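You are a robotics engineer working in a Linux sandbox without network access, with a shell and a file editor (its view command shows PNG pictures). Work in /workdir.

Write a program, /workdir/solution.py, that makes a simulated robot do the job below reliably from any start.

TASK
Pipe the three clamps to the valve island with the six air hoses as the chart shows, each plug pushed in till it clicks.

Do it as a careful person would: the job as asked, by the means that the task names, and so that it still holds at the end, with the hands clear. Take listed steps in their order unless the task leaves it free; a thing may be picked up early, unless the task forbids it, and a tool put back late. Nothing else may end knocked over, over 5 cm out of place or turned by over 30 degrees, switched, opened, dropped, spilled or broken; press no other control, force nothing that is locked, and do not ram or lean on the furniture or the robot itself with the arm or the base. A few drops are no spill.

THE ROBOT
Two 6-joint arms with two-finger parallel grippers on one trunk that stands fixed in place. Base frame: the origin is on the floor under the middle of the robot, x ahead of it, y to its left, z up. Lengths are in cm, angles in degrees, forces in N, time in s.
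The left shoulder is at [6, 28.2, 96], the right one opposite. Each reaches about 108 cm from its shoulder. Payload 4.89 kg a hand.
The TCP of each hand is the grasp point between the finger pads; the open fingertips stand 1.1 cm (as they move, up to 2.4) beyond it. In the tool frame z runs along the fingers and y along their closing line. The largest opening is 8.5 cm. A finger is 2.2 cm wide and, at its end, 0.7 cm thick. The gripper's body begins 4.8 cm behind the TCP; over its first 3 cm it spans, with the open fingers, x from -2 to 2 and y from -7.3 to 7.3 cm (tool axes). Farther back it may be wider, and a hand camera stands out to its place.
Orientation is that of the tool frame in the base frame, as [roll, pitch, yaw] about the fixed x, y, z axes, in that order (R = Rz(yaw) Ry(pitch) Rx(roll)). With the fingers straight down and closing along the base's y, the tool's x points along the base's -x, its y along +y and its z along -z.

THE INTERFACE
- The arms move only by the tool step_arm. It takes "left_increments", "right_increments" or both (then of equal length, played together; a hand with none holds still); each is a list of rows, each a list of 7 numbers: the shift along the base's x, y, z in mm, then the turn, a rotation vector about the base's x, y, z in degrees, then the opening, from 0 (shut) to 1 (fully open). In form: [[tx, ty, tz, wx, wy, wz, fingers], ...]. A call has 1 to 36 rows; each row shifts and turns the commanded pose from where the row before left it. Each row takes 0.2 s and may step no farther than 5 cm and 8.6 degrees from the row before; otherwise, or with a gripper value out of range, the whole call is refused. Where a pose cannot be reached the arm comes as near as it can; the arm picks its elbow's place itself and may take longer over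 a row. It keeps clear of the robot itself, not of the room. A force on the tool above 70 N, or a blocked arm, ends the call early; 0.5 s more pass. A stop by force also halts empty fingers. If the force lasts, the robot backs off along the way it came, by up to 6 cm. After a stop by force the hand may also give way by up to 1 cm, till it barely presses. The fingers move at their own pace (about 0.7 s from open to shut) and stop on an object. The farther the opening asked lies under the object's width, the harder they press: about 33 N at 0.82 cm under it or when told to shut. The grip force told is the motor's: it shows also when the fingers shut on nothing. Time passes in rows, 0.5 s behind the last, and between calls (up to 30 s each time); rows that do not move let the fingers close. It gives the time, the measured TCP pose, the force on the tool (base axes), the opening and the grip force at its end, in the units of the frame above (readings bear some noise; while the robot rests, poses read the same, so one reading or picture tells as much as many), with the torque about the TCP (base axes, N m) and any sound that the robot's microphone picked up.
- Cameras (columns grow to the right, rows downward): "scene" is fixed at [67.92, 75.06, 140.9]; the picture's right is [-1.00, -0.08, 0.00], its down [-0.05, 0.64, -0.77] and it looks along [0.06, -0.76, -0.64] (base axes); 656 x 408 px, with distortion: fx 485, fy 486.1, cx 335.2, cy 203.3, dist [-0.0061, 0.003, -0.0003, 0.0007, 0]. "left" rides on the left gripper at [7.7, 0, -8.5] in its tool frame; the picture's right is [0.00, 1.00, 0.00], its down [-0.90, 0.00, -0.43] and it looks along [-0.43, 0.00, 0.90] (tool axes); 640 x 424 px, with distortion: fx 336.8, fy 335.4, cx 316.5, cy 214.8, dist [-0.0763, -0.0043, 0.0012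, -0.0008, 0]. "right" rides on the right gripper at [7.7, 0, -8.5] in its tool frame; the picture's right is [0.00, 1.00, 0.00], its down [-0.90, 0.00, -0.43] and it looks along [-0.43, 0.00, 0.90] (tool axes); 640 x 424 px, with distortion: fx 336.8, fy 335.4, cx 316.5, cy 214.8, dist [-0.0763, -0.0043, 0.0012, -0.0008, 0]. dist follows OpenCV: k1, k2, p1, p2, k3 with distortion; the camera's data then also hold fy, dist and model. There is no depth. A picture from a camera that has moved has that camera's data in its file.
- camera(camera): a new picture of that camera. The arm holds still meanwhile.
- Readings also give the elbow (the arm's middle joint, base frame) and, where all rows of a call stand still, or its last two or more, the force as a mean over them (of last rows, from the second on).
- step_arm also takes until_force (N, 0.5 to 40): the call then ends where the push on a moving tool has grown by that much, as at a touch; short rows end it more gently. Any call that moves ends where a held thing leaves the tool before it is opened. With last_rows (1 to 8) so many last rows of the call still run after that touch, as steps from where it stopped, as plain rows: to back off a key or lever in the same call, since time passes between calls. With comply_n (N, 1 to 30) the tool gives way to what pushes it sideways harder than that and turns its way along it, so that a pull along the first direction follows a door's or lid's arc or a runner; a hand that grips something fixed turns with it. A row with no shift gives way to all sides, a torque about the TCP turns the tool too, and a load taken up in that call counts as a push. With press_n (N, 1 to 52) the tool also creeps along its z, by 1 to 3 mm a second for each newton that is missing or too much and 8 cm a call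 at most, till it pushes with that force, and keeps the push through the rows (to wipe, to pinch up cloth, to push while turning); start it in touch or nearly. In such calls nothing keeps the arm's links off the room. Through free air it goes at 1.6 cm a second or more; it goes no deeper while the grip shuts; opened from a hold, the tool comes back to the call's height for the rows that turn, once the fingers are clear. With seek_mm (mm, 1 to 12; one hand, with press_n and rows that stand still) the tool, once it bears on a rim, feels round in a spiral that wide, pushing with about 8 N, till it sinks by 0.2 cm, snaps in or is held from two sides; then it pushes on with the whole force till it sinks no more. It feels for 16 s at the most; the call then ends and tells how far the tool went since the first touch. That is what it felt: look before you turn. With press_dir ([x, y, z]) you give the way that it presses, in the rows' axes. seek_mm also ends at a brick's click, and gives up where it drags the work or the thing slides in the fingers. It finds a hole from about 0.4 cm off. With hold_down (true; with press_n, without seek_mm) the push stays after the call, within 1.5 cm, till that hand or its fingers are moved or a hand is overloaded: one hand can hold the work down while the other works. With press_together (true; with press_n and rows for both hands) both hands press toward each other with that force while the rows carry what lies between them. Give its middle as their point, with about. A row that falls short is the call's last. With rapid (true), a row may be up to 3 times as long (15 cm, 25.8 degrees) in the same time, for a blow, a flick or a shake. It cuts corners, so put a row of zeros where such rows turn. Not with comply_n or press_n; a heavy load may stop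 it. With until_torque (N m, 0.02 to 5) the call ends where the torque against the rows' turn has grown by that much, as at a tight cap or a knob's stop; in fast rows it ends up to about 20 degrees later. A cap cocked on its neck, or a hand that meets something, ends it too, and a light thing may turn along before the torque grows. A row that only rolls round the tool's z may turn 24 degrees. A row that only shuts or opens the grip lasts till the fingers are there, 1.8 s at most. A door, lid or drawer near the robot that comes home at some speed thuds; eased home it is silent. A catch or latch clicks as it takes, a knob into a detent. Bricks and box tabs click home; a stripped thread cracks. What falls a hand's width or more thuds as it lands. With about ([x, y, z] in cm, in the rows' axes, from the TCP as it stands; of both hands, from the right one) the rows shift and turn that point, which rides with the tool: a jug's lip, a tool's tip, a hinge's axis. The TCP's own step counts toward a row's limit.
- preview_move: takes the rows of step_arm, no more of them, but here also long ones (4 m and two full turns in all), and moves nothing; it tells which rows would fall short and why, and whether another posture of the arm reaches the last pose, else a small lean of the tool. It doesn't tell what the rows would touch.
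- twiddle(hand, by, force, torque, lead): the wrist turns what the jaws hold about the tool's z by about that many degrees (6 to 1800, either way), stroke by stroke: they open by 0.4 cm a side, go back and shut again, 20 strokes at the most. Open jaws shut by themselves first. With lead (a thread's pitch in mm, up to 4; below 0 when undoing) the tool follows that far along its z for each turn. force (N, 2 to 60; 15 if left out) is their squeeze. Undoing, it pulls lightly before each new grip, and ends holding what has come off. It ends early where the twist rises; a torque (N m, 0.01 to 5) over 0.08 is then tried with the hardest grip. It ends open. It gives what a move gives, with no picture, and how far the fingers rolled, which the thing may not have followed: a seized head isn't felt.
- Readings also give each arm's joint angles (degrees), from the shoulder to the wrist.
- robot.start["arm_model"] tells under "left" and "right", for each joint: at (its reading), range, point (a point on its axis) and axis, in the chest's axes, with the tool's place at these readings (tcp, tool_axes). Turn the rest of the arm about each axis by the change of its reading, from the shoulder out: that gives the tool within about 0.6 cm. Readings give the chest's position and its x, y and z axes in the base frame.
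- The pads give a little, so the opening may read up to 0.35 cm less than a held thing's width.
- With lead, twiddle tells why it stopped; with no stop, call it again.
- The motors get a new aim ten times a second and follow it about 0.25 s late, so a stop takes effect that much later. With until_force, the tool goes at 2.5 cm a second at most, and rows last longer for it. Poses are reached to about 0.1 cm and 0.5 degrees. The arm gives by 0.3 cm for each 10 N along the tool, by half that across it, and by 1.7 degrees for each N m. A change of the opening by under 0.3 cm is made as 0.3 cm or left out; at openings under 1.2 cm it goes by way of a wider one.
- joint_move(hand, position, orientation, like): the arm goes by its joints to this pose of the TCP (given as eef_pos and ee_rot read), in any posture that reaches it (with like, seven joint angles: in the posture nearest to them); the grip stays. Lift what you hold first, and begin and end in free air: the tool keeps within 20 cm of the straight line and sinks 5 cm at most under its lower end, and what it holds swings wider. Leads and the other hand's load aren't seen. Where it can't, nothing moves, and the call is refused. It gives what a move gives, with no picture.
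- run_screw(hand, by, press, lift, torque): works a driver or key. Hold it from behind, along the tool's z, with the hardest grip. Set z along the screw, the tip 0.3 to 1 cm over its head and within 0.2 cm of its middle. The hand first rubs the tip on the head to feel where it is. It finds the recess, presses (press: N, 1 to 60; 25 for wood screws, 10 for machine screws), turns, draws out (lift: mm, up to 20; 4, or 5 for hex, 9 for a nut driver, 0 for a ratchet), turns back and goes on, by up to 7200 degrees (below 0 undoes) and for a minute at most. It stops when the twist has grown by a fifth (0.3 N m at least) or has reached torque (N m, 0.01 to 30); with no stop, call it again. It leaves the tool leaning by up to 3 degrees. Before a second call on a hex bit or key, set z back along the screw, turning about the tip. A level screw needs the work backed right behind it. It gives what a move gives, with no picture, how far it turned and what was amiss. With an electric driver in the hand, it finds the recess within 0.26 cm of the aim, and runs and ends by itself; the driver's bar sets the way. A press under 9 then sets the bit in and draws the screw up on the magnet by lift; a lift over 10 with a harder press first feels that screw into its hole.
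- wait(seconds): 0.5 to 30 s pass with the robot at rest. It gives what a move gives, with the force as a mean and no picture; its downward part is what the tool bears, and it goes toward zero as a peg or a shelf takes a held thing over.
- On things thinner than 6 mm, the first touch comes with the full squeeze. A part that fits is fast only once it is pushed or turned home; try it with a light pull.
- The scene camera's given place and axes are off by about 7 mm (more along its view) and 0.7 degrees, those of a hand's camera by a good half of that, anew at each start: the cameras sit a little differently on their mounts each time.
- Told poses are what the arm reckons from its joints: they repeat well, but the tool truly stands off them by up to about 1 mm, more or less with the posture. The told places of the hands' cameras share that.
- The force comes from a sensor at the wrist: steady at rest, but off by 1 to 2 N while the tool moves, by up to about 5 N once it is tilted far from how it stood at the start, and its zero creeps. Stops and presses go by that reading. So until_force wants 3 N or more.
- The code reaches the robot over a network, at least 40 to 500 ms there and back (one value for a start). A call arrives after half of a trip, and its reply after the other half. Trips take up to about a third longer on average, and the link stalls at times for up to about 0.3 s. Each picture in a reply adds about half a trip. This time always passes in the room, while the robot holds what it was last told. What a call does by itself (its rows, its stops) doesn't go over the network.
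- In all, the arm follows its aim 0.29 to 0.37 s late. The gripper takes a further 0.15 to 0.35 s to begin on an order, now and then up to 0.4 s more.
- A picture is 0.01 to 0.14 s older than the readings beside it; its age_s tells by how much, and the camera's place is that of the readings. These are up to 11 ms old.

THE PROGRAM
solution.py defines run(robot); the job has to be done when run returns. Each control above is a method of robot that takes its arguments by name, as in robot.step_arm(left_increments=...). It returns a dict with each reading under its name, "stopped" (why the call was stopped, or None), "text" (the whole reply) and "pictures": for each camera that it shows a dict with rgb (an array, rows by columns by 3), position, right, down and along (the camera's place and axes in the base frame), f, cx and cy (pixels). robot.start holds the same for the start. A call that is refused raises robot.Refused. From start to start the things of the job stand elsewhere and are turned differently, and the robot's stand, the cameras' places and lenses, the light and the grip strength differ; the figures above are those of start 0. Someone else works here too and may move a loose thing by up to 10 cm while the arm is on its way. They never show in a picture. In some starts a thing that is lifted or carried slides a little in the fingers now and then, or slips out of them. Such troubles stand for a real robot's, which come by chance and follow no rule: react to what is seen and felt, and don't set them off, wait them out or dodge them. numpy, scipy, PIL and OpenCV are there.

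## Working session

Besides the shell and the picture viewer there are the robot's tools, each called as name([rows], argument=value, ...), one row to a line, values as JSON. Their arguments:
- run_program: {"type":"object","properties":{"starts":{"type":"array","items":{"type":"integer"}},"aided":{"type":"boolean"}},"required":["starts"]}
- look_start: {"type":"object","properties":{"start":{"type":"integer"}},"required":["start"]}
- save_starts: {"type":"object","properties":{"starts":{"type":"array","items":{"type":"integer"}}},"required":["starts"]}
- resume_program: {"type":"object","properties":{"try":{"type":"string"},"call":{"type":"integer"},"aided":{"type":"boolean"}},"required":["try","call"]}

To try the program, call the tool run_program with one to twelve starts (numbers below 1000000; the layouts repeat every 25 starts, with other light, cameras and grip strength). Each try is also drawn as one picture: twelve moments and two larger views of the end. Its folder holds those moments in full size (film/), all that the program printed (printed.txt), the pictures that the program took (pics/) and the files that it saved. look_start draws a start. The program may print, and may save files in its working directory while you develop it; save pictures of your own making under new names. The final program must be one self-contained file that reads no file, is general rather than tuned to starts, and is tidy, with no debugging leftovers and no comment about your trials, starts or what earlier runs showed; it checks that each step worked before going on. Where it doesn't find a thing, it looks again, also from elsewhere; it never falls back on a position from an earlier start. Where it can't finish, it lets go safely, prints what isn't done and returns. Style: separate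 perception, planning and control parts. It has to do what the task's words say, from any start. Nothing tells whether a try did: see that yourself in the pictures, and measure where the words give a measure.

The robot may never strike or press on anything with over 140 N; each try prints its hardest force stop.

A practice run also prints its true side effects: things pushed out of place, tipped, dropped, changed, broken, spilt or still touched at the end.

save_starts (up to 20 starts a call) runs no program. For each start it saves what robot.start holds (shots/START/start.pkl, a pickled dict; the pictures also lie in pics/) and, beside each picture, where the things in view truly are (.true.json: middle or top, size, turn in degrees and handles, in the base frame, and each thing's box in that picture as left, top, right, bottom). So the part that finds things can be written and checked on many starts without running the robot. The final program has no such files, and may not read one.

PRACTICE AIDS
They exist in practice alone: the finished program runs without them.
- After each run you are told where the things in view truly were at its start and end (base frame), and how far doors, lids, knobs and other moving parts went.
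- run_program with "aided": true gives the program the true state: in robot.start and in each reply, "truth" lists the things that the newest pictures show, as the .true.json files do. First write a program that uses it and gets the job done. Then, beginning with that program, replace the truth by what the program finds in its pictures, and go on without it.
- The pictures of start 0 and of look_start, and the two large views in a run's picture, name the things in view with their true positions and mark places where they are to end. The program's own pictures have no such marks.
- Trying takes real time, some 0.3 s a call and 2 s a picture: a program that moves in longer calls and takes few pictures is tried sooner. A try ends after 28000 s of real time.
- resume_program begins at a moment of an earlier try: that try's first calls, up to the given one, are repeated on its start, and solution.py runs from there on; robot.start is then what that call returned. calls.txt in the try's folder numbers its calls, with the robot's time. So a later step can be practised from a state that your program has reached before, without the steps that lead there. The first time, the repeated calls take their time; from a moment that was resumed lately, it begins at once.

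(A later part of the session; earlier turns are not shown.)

```bash
cd /workdir && cat src/10_head.py src/20_view.py src/40_plugs.py
```

```text
"""Pipe three clamps to a valve island with six push-in air hoses.

The program has three parts:
  perception  finds ports, labels, plugs and hoses in the hand cameras' pictures,
  planning    assigns hoses to ports and chooses hands, grasps and views,
  control     moves the arms, and grips, carries and pushes in the plugs.

Lengths are in cm and angles in degrees, in the robot's base frame.
"""
import contextlib
import itertools
from dataclasses import dataclass
from functools import cache, cached_property

import cv2
import numpy as np
from scipy.optimize import least_squares, linear_sum_assignment
from scipy.spatial.transform import Rotation

HANDS = ("left", "right")
SIDE = {"left": 1.0, "right": -1.0}
COLOURS = ("blue", "red")
UP = np.array([0.0, 0.0, 1.0])

# The parts. A plug is a steel nipple, a coloured body and a steel ferrule.
BODY_RADIUS, BODY_LENGTH, BODY_BEVEL = 0.75, 2.8, 0.1
NIPPLE_RADIUS, NIPPLE_LENGTH = 0.28, 1.4
FERRULE_RADIUS, FERRULE_LENGTH = 0.55, 0.7
HOSE_RADIUS, HOSE_LENGTH = 0.24, 40.5
RING_DIAMETER, PORT_PITCH = 1.55, 4.1
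PORT_COUNT, PLUGS_PER_COLOUR = 12, 6
BENCH_DEPTH = 31.0  # of the free top in front of the ports
LABEL_PLACE, LABEL_SIZE = (1.65, 2.0), (6.5, 1.7)  # behind and above a pair of ports; width and height

# The gripper, with the fingers nearly shut.
FINGER_REACH, FINGER_WIDTH, FINGER_THICKNESS = 2.35, 2.2, 0.7
FULL_OPENING = 8.5
CAMERA_PLACE = np.array([7.7, 0.0, -8.5])


def unit(v):
    return v / np.linalg.norm(v, axis=-1, keepdims=True)


def turn(rotation_vector):
    return Rotation.from_rotvec(rotation_vector, degrees=True).as_matrix()


def turn_between(a, b):
    """The rotation vector that takes orientation a to orientation b."""
    return Rotation.from_matrix(b @ a.T).as_rotvec(degrees=True)


def direction(heading, pitch=0.0):
    h, p = np.radians(heading), np.radians(pitch)
    return np.stack([np.cos(h) * np.cos(p), np.sin(h) * np.cos(p), np.sin(p) + 0 * h], axis=-1)


def heading_of(v):
    return np.degrees(np.arctan2(v[..., 1], v[..., 0]))


def wrap(angle):
    return (angle + 180.0) % 360.0 - 180.0


def ramp(value, low, high):
    return np.clip((value - low) / (high - low), 0.0, 1.0)


def tool_axes(heading, tilt, lean=0.0):
    """Fingers down and closing across `heading`, swung `tilt` towards it and `lean` about it."""
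    return turn([0, 0, heading]) @ turn([lean, 0, 0]) @ turn([0, -tilt, 0]) @ np.diag([-1.0, 1.0, -1.0])


@dataclass
class Pose:
    position: np.ndarray
    axes: np.ndarray

    def moved(self, shift):
        return Pose(self.position + shift, self.axes)


# ======================================================================================
# Perception
# ======================================================================================

class View:
    """A hand camera's picture. `mount` (shift and turn, in camera axes) corrects its told pose."""

    def __init__(self, picture, hand, mount):
        self.hand, self.mount = hand, mount
        self.rgb = np.asarray(picture["rgb"])
        self.told_position = np.array(picture["position"], float)
        axes = np.array([picture["right"], picture["down"], picture["along"]], float).T
        self.told_axes = Rotation.from_matrix(axes).as_matrix()
        self.focal = np.array([picture["f"], picture.get("fy", picture["f"])], float)
        self.centre = np.array([picture["cx"], picture["cy"]], float)
        self.distortion = np.array(picture.get("dist", np.zeros(5)), float)

    @property
    def position(self):
        return self.told_position + self.told_axes @ self.mount[:3]

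    @property
    def axes(self):
        return self.told_axes @ turn(self.mount[3:])

    def project(self, points):
        """Pixels of base-frame points; far outside the picture for points that it cannot show."""
        local = (np.asarray(points) - self.position) @ self.axes
        depth = np.maximum(local[..., 2], 1e-3)
        x, y = local[..., 0] / depth, local[..., 1] / depth
        k1, k2, p1, p2, k3 = self.distortion
        r2 = x * x + y * y
        bounded = np.minimum(r2, 2.5)
        gain = 1 + bounded * (k1 + bounded * (k2 + bounded * k3))
        u = x * gain + 2 * p1 * x * y + p2 * (r2 + 2 * x * x)
        v = y * gain + p1 * (r2 + 2 * y * y) + 2 * p2 * x * y
        pixels = np.stack([u, v], axis=-1) * self.focal + self.centre
        return np.where((r2 < 2.5)[..., None], pixels, -999.0)

    def local_rays(self, pixels):
        matrix = np.array([[self.focal[0], 0, self.centre[0]], [0, self.focal[1], self.centre[1]], [0, 0, 1]])
        flat = np.asarray(pixels, float).reshape(-1, 1, 2)
        xy = cv2.undistortPointsIter(flat, matrix, self.distortion, None, None, (cv2.TERM_CRITERIA_COUNT, 12, 0))
        rays = np.concatenate([xy[:, 0], np.ones((len(flat), 1))], axis=1)
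        return unit(rays).reshape(np.shape(pixels)[:-1] + (3,))

    def rays(self, pixels):
        return self.local_rays(pixels) @ self.axes.T

    def on_plane(self, pixels, point, normal=UP):
        rays = self.rays(pixels)
        return self.position + rays * (((point - self.position) @ normal) / (rays @ normal))[..., None]

    @staticmethod
    def sample(image, pixels, outside=0.0):
        flat = np.asarray(pixels, np.float32).reshape(-1, 2)
        padded = np.zeros((-(-max(len(flat), 1) // 1024), 1024, 2), np.float32)
        padded.reshape(-1, 2)[:len(flat)] = flat
        values = cv2.remap(image, padded, None, cv2.INTER_LINEAR, borderValue=outside)
        return values.reshape(-1)[:len(flat)].reshape(np.shape(pixels)[:-1])

    def at(self, image, points, outside=0.0):
        return self.sample(image, self.project(points), outside)

    def shows(self, points):
        return self.at(self.hidden, points, outside=1.0) < 0.5

    @cached_property
    def balanced(self):
        """The colour planes, scaled so that the grey bench top is 1 in each."""
        image = cv2.GaussianBlur(self.rgb.astype(np.float32), (0, 0), 0.6)
        bench = np.median(image[:int(0.6 * len(image)):4, ::4].reshape(-1, 3), axis=0)
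        return cv2.split(image / np.maximum(bench, 8.0))

    @cached_property
    def brightness(self):
        return sum(self.balanced) / 3

    @cached_property
    def tint(self):
        """How strongly each pixel leans to a colour, whatever light falls on it: 0 for grey."""
        r, g, b = self.balanced
        return {"red": (r - np.maximum(g, b)) / (r + 0.15),
                "blue": (b - r) / (b + 0.15),
                "yellow": (np.minimum(r, g) - b) / (g + 0.15)}

    @cached_property
    def paint(self):
        """How surely each pixel shows a hose or a plug body of a colour, from 0 to 1."""
        return {colour: ramp(self.tint[colour], 0.18, 0.42) for colour in COLOURS}

    @cached_property
    def painted(self):
        return np.maximum(*self.paint.values())

    @cached_property
    def unsure(self):
        """1 wherever a plug or a hose may be, as far as this picture tells."""
        return np.maximum(self.painted, self.hidden)

    @cached_property
    def hidden(self):
        """1 where the gripper's own dark fingers fill the picture."""
        dark = (self.brightness < 0.42) & (np.maximum(self.tint["red"], self.tint["blue"]) < 0.25)
        dark[:int(0.56 * len(dark))] = False
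        dark = cv2.morphologyEx(dark.astype(np.uint8), cv2.MORPH_OPEN, np.ones((11, 11), np.uint8))
        labels = cv2.connectedComponents(dark)[1]
        fingers = np.isin(labels, [k for k in np.unique(labels[-1]) if k])
        return cv2.dilate(fingers.astype(np.float32), np.ones((5, 5), np.uint8))


# ---- plugs ---------------------------------------------------------------------------

@dataclass(eq=False)
class Plug:
    """A plug by the middle of its coloured body and its axis, which points to the nipple."""
    colour: str
    centre: np.ndarray
    axis: np.ndarray
    score: float = 1.0
    port: Port = None
    clicked: bool = False

    @property
    def heading(self):
        return heading_of(self.axis)

    @property
    def tip(self):
        return self.centre + self.axis * (BODY_LENGTH / 2 + NIPPLE_LENGTH)

    @property
    def tail(self):
        return self.centre - self.axis * (BODY_LENGTH / 2 + FERRULE_LENGTH)


def seated_plug(port, gap=0.0):
    return Plug(port.colour, port.position - port.axis * (BODY_LENGTH / 2 + gap), port.axis)


def facing_axes(view, centre, axis):
    """Two unit vectors across a plug's axis: towards the camera, and sideways to it."""
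    side = unit(np.cross(axis, view.position - centre))
    return np.cross(side, axis), side


def plug_likeness(view, colour, centres, axes):
    """How well plugs at these poses match the picture: a coloured body between two steel ends."""
    near, side = facing_axes(view, centres, axes)
    other = view.paint[COLOURS[1 - COLOURS.index(colour)]]
    half = BODY_LENGTH / 2

    def share(image, stations, radius, angles):
        t, a = (grid.ravel() for grid in np.meshgrid(stations, np.radians(angles)))
        frame = np.stack([axes, near, side], axis=-2)
        offsets = np.stack([t, radius * np.cos(a), radius * np.sin(a)], axis=-1)
        return view.at(image, centres[..., None, :] + offsets @ frame).mean(axis=-1)

    own = view.paint[colour]
    body = share(own + 0.45 * other, np.linspace(0.25 - half, half - 0.25, 5), BODY_RADIUS, (-52, -20, 20, 52))
    ferrule = share(own, [-half - 0.5 * FERRULE_LENGTH], FERRULE_RADIUS, (-50, 0, 50))
    nose = share(own, [half + 0.35, half + 0.7], BODY_RADIUS, (-45, 0, 45))
    flanks = share(own, (-0.9, 0.0, 0.9), BODY_RADIUS + 0.4, (-90, 90))
    hose = share(own + 0.5 * other, -half - FERRULE_LENGTH - np.array([0.45, 0.8, 1.15]), HOSE_RADIUS, [0])
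    return body - 0.35 * ferrule - 0.35 * nose - 0.3 * flanks + 0.25 * (hose - 1)


def outline_of(view, plug):
    """Points on the edge of a plug's coloured body, with their outward directions."""
    near, side = facing_axes(view, plug.centre, plug.axis)
    sight = view.position - plug.centre
    graze = BODY_RADIUS / (sight @ near)
    points, outward = [], []
    for sign in (-1, 1):
        rim = graze * near + sign * np.sqrt(1 - graze ** 2) * side
        for station in np.linspace(-0.25, 0.4, 7) * BODY_LENGTH:
            points.append(plug.centre + station * plug.axis + BODY_RADIUS * rim)
            outward.append(rim)
    for sign, stub in ((-1, FERRULE_RADIUS), (1, NIPPLE_RADIUS)):
        radius = stub if sign * (sight @ plug.axis) > BODY_LENGTH / 2 else BODY_RADIUS
        for angle in np.radians([-36, -18, 0, 18, 36]):
            points.append(plug.centre + sign * (BODY_LENGTH / 2 - BODY_BEVEL) * plug.axis
                          + radius * (np.cos(angle) * near + np.sin(angle) * side))
            outward.append(sign * plug.axis)
    return np.array(points), np.array(outward)


def find_edges(view, plug, reach):
    """Where the body's colour ends along each outward line: pixels, image normals, and which were found."""
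    points, outward = outline_of(view, plug)
    pixels = view.project(points)
    normals = unit(view.project(points + 0.1 * outward) - pixels)
    scale = view.focal[0] / np.linalg.norm(plug.centre - view.position)
    steps = np.linspace(-1, 1, 41) * max(3.0, reach * scale)
    lines = pixels[:, None] + steps[:, None] * normals[:, None]
    profiles = view.sample(view.tint[plug.colour], lines)
    offsets, found = find_fall(profiles, steps, 0.55 * max(np.percentile(profiles[:, :15], 75), 0.4))
    return pixels + offsets[:, None] * normals, normals, found


def fit_plug(views, guess, spread, frame=None, start=(0, 0, 0, 0, 0), width_slack=0.6):
    """Fits a plug's pose to the edges of its body.

    `spread` says how far the guess may be off: along the three axes of `frame` (by default ahead,
    sideways and up), in heading and in pitch. The fit begins at the offsets `start`. The body may seem
    `width_slack` pixels too wide or narrow. The result's score is the share of edges that agree.
    """
    if frame is None:
        frame = turn([0, 0, guess.heading])
    on_side = np.arange(24) < 14

    def posed(x):
        axis = turn(frame[:, 2] * x[3]) @ turn(frame[:, 1] * -x[4]) @ guess.axis
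        return Plug(guess.colour, guess.centre + frame @ x[:3], axis)

    def errors(x, edges):
        plug, swell = posed(x), np.where(on_side, x[5], x[6])
        return np.concatenate([(((view.project(outline_of(view, plug)[0]) - pixels) * normals).sum(axis=1) + swell)[found]
                               for view, (pixels, normals, found) in zip(views, edges)])

    x, prior = np.array([*start, 0.0, 0.0]), np.array([*spread, width_slack, 0.6])
    for reach in (0.6, 0.35):
        edges = [find_edges(view, posed(x), reach) for view in views]
        for _ in range(3):
            error = errors(x, edges)
            slope = np.array([(errors(x + step, edges) - error) / 0.01 for step in 0.01 * np.eye(len(x))]).T
            weight = 1 / (0.7 ** 2 + error ** 2 / 2)
            x = x - np.linalg.solve(slope.T * weight @ slope + np.diag(prior ** -2),
                                    slope.T * weight @ error + x / prior ** 2)
    plug = posed(x)
    plug.score = (abs(errors(x, edges)) < 1.5).sum() / (len(on_side) * len(views))
    return plug


def find_plugs(view, axis_height, allowed):
    """The plugs that lie on the bench in a picture, where `allowed` (a test of points) lets them be."""
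    depth = cv2.distanceTransform((view.painted > 0.5).astype(np.uint8), cv2.DIST_L2, 5)
    rows, columns = np.nonzero(depth >= 2.0)
    if not len(rows):
        return []
    points = view.on_plane(np.stack([columns, rows], axis=1), UP * axis_height)
    sight = points - view.position
    ranges = np.linalg.norm(sight, axis=1)
    keep = (depth[rows, columns] * ranges / view.focal[0] > 0.47) & (sight @ view.axes[:, 2] > 0) & (ranges < 75)
    points = points[keep & allowed(points)]
    points = np.unique(np.round(points / 0.25) * 0.25 * (1, 1, 0) + UP * axis_height, axis=0)
    headings = np.arange(-180.0, 180.0, 10.0)
    found = []
    for colour in COLOURS:
        nearby = cv2.dilate(view.paint[colour], np.ones((9, 9), np.uint8))
        spots = points[view.at(nearby, points) > 0.5]
        if not len(spots):
            continue
        centres, axes = np.broadcast_arrays(spots[:, None], direction(headings)[None])
        scores = plug_likeness(view, colour, centres, axes)
        found += [Plug(colour, spots[k], direction(headings[scores[k].argmax()]), scores[k].max())
                  for k in np.flatnonzero(scores.max(axis=1) > 0.5)]
    plugs = []
    for plug in sorted(found, key=lambda p: -p.score):
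        if all(abs((plug.centre - p.centre) @ p.axis) > 2.4
               or np.linalg.norm(np.cross(plug.centre - p.centre, p.axis)) > 1.2 for p in plugs):
            plugs.append(plug)
    for plug in plugs:
        fitted = fit_plug([view], plug, (0.3, 0.2, 0.001, 8.0, 0.01))
        plug.centre, plug.axis = fitted.centre, fitted.axis
    return plugs


def find_held_plug(view, expected, tool):
    """The plug between the fingers, which may have slid or swung from where it was gripped; None if it is gone."""
    hinge = tool.axes[:, 1]
    frame = np.column_stack([expected.axis, hinge, np.cross(expected.axis, hinge)])
    ahead, swing = (grid.ravel() for grid in np.meshgrid(np.arange(-2.0, 2.0, 0.1), np.arange(-30, 41, 5.0)))
    scores = plug_likeness(view, expected.colour, expected.centre + ahead[:, None] * expected.axis,
                           turn(-swing[:, None] * hinge) @ expected.axis)
    best = np.argmax(scores - 0.03 * abs(ahead) - 0.001 * abs(swing))
    fits = [fit_plug([view], expected, (0.25, 0.15, 0.06, 0.5, 1.0), frame, width_slack=3),
            fit_plug([view], expected, (0.4, 0.15, 0.2, 0.5, 15.0), frame, (ahead[best], 0, 0, 0, swing[best]), 3)]
    plug = fits[1] if fits[1].score > fits[0].score + 0.1 else fits[0]
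    return plug if plug.score > 0.55 else None


def find_raised_plug(views, plug):
    """A plug's pose from several pictures if they agree that it lies on something, else the plug as it is."""
    fitted = fit_plug(views, plug, (0.3, 0.2, 0.4, 3.0, 8.0))
    raised = fitted.centre[2] > plug.centre[2] + 0.25
    return fitted if raised and fitted.score > 0.7 else plug


def find_seat_gap(views, port):
    """How far the plug in a port stands out from its seat; None if there is no plug."""
    gaps = np.arange(-0.1, NIPPLE_LENGTH + 0.3, 0.05)
    centres = seated_plug(port).centre - gaps[:, None] * port.axis
    axes = np.broadcast_to(port.axis, centres.shape)
    scores = np.mean([plug_likeness(view, port.colour, centres, axes) for view in views], axis=0)
    if scores.max() < 0.45:
        return None
    fitted = fit_plug(views, seated_plug(port, gaps[scores.argmax()]), (0.3, 0.1, 0.02, 1.0, 1.0))
    return (seated_plug(port).centre - fitted.centre) @ port.axis


def find_bench_height(views, row, allowed):
    """The height of the bench top, from the plugs that lie on it, seen in two pictures."""
    depth, lateral = np.meshgrid(np.arange(-30, -3, 0.3), np.arange(-30, 30, 0.15))
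    heights = row.origin[2] - np.arange(0.5, 9.0, 0.15)
    agreement = [np.prod([view.at(view.painted, row.point(depth, lateral, height)) for view in views], axis=0).sum()
                 for height in heights]
    rough = heights[np.argmax(agreement)] + BODY_RADIUS - HOSE_RADIUS
    fits = [fit_plug(views, plug, (0.5, 0.5, 0.5, 8.0, 0.01))
            for view in views for plug in find_plugs(view, rough, allowed)]
    heights = [plug.centre[2] for plug in fits if plug.score > 0.8]
    return np.median(heights) - BODY_RADIUS if len(heights) >= 3 else None
```

```bash
cd /workdir && cat src/50_hoses.py src/60_scene.py
```

```text
# ---- hoses ---------------------------------------------------------------------------

TRACE_STEP = 0.5


def hose_costs(view, colour):
    """What it costs a traced hose to pass each pixel: nothing on its colour, little where it may be hidden."""
    other = cv2.dilate(view.paint[COLOURS[1 - COLOURS.index(colour)]], np.ones((3, 3), np.uint8))
    own = ramp(view.tint[colour], 0.08, 0.42)
    return ((1 - own) * (1 - 0.7 * np.maximum(other, view.hidden))).astype(np.float32)


def hose_end(view, plug, height):
    """Where a plug's hose seems to begin on a level plane, its heading there, and the length that this adds."""
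    first, second = view.on_plane(view.project(np.array([plug.tail, plug.tail - plug.axis])), UP * height)
    return first, heading_of(second - first), 0.7 * (first - plug.tail) @ plug.axis


def trace_hose(view, costs, plug, others, height):
    """Follows a plug's hose by beam search. Gives the cost and the course of the best way to each other plug."""
    start, heading, extra = hose_end(view, plug, height)
    ends = [hose_end(view, other, height) for other in others]
    bends = np.array([-28.0, -16.0, -8.0, -3.0, 0.0, 3.0, 8.0, 16.0, 28.0])
    points, headings, totals = start[None], np.array([heading]), np.zeros(1)
    history, best = [], [(np.inf, 0, 0)] * len(others)
    for step in range(1, int((HOSE_LENGTH + 8) / TRACE_STEP)):
        parents = np.repeat(np.arange(len(points)), len(bends))
        headings = (headings[:, None] + bends).ravel()
        points = points[parents] + TRACE_STEP * direction(headings)
        totals = (totals[:, None] + 0.5 * (bends / 25) ** 2).ravel() + view.at(costs, points, outside=0.3)
        order = np.argsort(totals)
        cells = np.round(np.column_stack([points[:, :2] / 0.2, headings % 360 / 8])[order]) @ (1e8, 1e3, 1)
        keep = order[np.sort(np.unique(cells, return_index=True)[1])[:900]]
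        points, headings, totals = points[keep], headings[keep], totals[keep]
        history.append((points, parents[keep]))
        for k, (end, end_heading, end_extra) in enumerate(ends):
            surplus = step * TRACE_STEP - HOSE_LENGTH - extra - end_extra
            if abs(surplus) < 8:
                final = (totals + ((points - end) ** 2).sum(axis=1) / 0.4 ** 2 + (surplus / 1.5) ** 2
                         + (wrap(headings - end_heading - 180) / 30) ** 2)
                best[k] = min(best[k], (final.min(), step, final.argmin()))
    results = []
    for cost, steps, index in best:
        course = []
        for points, parents in reversed(history[:steps]):
            course.append(points[index])
            index = parents[index]
        results.append((cost, np.array([start] + course[::-1])))
    return results


def centre_on_hose(views, colour, point, heading):
    """The middle of a hose near a traced point, where it may be off the bench, and how surely it is there."""
    across, rise = (grid.ravel() for grid in np.meshgrid(np.arange(-0.8, 0.81, 0.08), np.arange(0, 1.7, 0.2)))
    middles = point + across[:, None] * direction(heading + 90) + rise[:, None] * UP
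    points = middles[:, None] + np.array([-0.8, -0.4, 0, 0.4, 0.8])[:, None] * direction(heading)
    shown = [view for view in views if view.shows(point)]
    if not shown:
        return point, 0.0
    strength = np.min([view.at(ramp(view.tint[colour], 0.1, 0.7), points).mean(axis=1) for view in shown], axis=0)
    best = np.argmax(strength - 0.1 * abs(across) - 0.08 * rise)
    return middles[best], min(view.at(view.paint[colour], points[best]).mean() for view in shown)


def occupancy(views, points):
    """How likely each point in space is in a plug or a hose: only if no picture shows it to be free."""
    return np.min([view.at(view.unsure, points, outside=1.0) for view in views], axis=0)


def in_line_with(views, points, centre, axis, radius):
    """Whether a cylinder covers or backs each point in all the pictures."""
    return np.all([abs(unit(np.cross(axis, points - view.position)) @ (centre - view.position)) < radius
                   for view in views], axis=0)


# ---- what is known of the bench ------------------------------------------------------

class Row:
    """The frame of the row of ports: depth into the blocks, and distance to the left of the row's middle."""

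    def __init__(self, ports):
        self.origin = (ports[0].position + ports[-1].position) / 2
        self.axis, self.across = ports[0].axis, np.cross(UP, ports[0].axis)
        self.heading = heading_of(self.axis)
        self.half_span = (ports[0].position - self.origin) @ self.across

    def local(self, points):
        return (points - self.origin) @ self.axis, (points - self.origin) @ self.across

    def point(self, depth, lateral, height):
        return (self.origin * (1, 1, 0) + np.multiply.outer(depth, self.axis)
                + np.multiply.outer(lateral, self.across) + height * UP)


@dataclass(eq=False)
class Hose:
    """Two plugs that belong together, and by how much the next best pairing is worse."""
    plugs: tuple
    margin: float


def pairings(items):
    if not items:
        yield []
    for k in range(1, len(items)):
        for rest in pairings(items[1:k] + items[k + 1:]):
            yield [(items[0], items[k])] + rest


class Scene:
    """The ports, the plugs, and the evidence of which plugs share a hose."""

    def __init__(self, ports):
        self.ports, self.row = ports, Row(ports)
        self.partner = {}
        self.bench = None
        self.plugs, self.views = [], []
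        self.votes, self.old_votes, self.courses = {}, {}, {}

    def loose(self):
        return [plug for plug in self.plugs if plug.port is None]

    def unlatched(self):
        return [plug for plug in self.plugs if plug.port and not plug.clicked]

    def free_ports(self):
        return [port for port in self.ports if all(plug.port is not port for plug in self.plugs)]

    def top(self, points):
        """How high the blocks, the chart and the seated plugs stand at these places."""
        depth, lateral = self.row.local(points)
        within = abs(lateral) < self.row.half_span + 3.4
        rise = np.select([within & (depth > 10), within & (depth > 3), within & (depth > -0.3)], [30, 6, 2.4], -np.inf)
        for plug in self.plugs:
            if plug.port:
                near = (depth > -3.8) & (abs(lateral - self.row.local(plug.centre)[1]) < 1.1)
                rise = np.where(near, np.maximum(rise, 1.0), rise)
        return self.row.origin[2] + rise

    def in_sight(self, view, points):
        """Whether nothing that is fixed stands between a camera and these places on the bench."""
        sight = view.position - points
        clear = np.ones(len(points), bool)
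        for height in self.row.origin[2] + np.array([-3.0, -0.6, 0.0, 0.6, 2.0]):
            clear &= self.top(points + sight * ((height - points[:, 2]) / sight[:, 2])[:, None]) < height
        return clear

    def detect(self, views):
        """The loose plugs in these pictures, the clearest first, each once."""
        found = [(plug.score - 0.004 * np.linalg.norm(plug.centre - view.position), plug) for view in views
                 for plug in find_plugs(view, self.bench + BODY_RADIUS, lambda points: self.in_sight(view, points))]
        plugs = []
        for _, plug in sorted(found, key=lambda entry: -entry[0]):
            if plug.score > 0.56 and all(np.linalg.norm(plug.centre - other.centre) > 1.2 for other in plugs):
                plugs.append(plug)
        return plugs

    def track(self, views):
        """Brings the loose plugs up to date with these pictures. One that should show but doesn't scores 0."""
        detected = self.detect(views)
        for colour in COLOURS:
            own = [plug for plug in self.plugs if plug.colour == colour]
            known = [plug for plug in own if plug.port is None]
            found = [plug for plug in detected if plug.colour == colour][:PLUGS_PER_COLOUR - len(own) + len(known)]
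            shown = [plug for plug in known if any(view.shows(np.array([plug.tip, plug.tail])).all() for view in views)]
            for plug in shown:
                plug.score = 0.0
            for limit, candidates in ((1.2, known), (np.inf, shown)):
                gaps = np.array([[np.linalg.norm(a.centre - b.centre) for b in found] for a in candidates])
                gaps = gaps.reshape(len(candidates), len(found))
                matches = [(candidates[i], found[j]) for i, j in zip(*linear_sum_assignment(np.minimum(gaps, limit)))
                           if gaps[i, j] < limit]
                for plug, sighting in matches:
                    plug.centre, plug.axis, plug.score = sighting.centre, sighting.axis, sighting.score
                    found.remove(sighting)
                    if plug in shown:
                        shown.remove(plug)
            self.plugs += found[:PLUGS_PER_COLOUR - len(own)]

    def unfinished(self, colour):
        """The plugs of the hoses that still have a loose end."""
        free = self.free_ports()
        return [plug for plug in self.plugs
                if plug.colour == colour and (plug.port is None or self.partner[plug.port] in free)]

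    def begin_survey(self):
        self.old_votes = {pair: 0.35 * (self.old_votes.get(pair, 0) + self.votes.get(pair, 0))
                          for pair in {*self.old_votes, *self.votes}}
        self.views, self.courses = [], {}

    def add_overviews(self, views):
        """Finds the loose plugs and traces their hoses, in these pictures and the survey's earlier ones."""
        self.views += views
        self.track(self.views)
        self.votes = {}
        for view, colour in itertools.product(self.views, COLOURS):
            plugs = [plug for plug in self.unfinished(colour) if (view.project(plug.tail) > 0).all()
                     and (view.project(plug.tail) < view.rgb.shape[1::-1]).all()]
            costs = hose_costs(view, colour)
            for k, plug in enumerate(plugs[:-1]):
                traces = trace_hose(view, costs, plug, plugs[k + 1:], self.bench + HOSE_RADIUS)
                for other, (cost, course) in zip(plugs[k + 1:], traces):
                    pair = frozenset((plug, other))
                    if 14 - cost > self.votes.get(pair, 0):
                        self.votes[pair] = 14 - cost
                        self.courses[plug, other], self.courses[other, plug] = course, course[::-1]

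    def hoses(self, colour):
        """The likeliest way to pair the plugs of the hoses that are not finished."""
        plugs = self.unfinished(colour)
        plugs += [None] * (PLUGS_PER_COLOUR - sum(plug.colour == colour for plug in self.plugs))
        possible = [pairs for pairs in pairings(plugs) if not any(a and b and a.port and b.port for a, b in pairs)]
        ranked = sorted(((sum(self.votes.get(frozenset(pair), 0) + self.old_votes.get(frozenset(pair), 0)
                              for pair in pairs), pairs) for pairs in possible), key=lambda entry: -entry[0])
        best, chosen = ranked[0]
        return [Hose(pair, min((best - total for total, pairs in ranked if pair not in pairs), default=np.inf))
                for pair in chosen if None not in pair]

    @staticmethod
    def seat(plug, port, gap=0.0):
        seated = seated_plug(port, gap)
        plug.centre, plug.axis, plug.score, plug.port = seated.centre, seated.axis, 1.0, port

    def unseat(self, plug):
        plug.centre = plug.centre * (1, 1, 0) + (self.bench + BODY_RADIUS) * UP - 3 * plug.axis
        plug.port, plug.clicked, plug.score = None, False, 0.0

    def check_seats(self, views):
        """Brings the plugs in the ports up to date with close pictures of the row."""
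        for plug in self.plugs:
            showing = [view for view in views if plug.port and view.shows(np.array([plug.port.position, plug.tail])).all()]
            if showing:
                gap = find_seat_gap(showing, plug.port)
                if gap is None:
                    self.unseat(plug)
                elif gap > 0.35 or not plug.clicked:
                    self.seat(plug, plug.port, gap)
                    plug.clicked = False


class Crowding:
    """A map of how much is in the fingers' way on the bench: about 1 under a raised hose, 0 in the open."""

    CELL = 0.25
    CORNER = (-BENCH_DEPTH - 6, -62.0)

    def __init__(self, scene, *ignored):
        """`ignored` are lines of points along things that are to be moved."""
        self.row = scene.row
        depth, lateral = np.meshgrid(np.arange(self.CORNER[0], 12, self.CELL),
                                     np.arange(self.CORNER[1], -self.CORNER[1], self.CELL))
        ground = scene.row.point(depth, lateral, scene.bench)
        others = np.ones(depth.shape, np.float32)
        for line in ignored:
            cv2.polylines(others, [np.round(self.cells(line)).astype(np.int32)], False, 0, int(1.9 / self.CELL))
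        taken = np.max([occupancy(scene.views, ground + height * UP) * (1.0 if height > 1.4 else 0.35)
                        for height in np.arange(HOSE_RADIUS, 4.0, 0.6)], axis=0)
        taken = np.maximum(taken * others, 0.6 * (scene.top(ground) > scene.bench))
        self.map = 7.5 * cv2.GaussianBlur(taken.astype(np.float32), (0, 0), 1.8 / self.CELL)

    def cells(self, points):
        return (np.stack(self.row.local(points), axis=-1) - self.CORNER) / self.CELL

    def at(self, points):
        beyond_edge = np.maximum(-self.row.local(points)[0] - (BENCH_DEPTH - 7), 0)
        return View.sample(self.map, self.cells(points), outside=9.0) + 0.3 * beyond_edge
```

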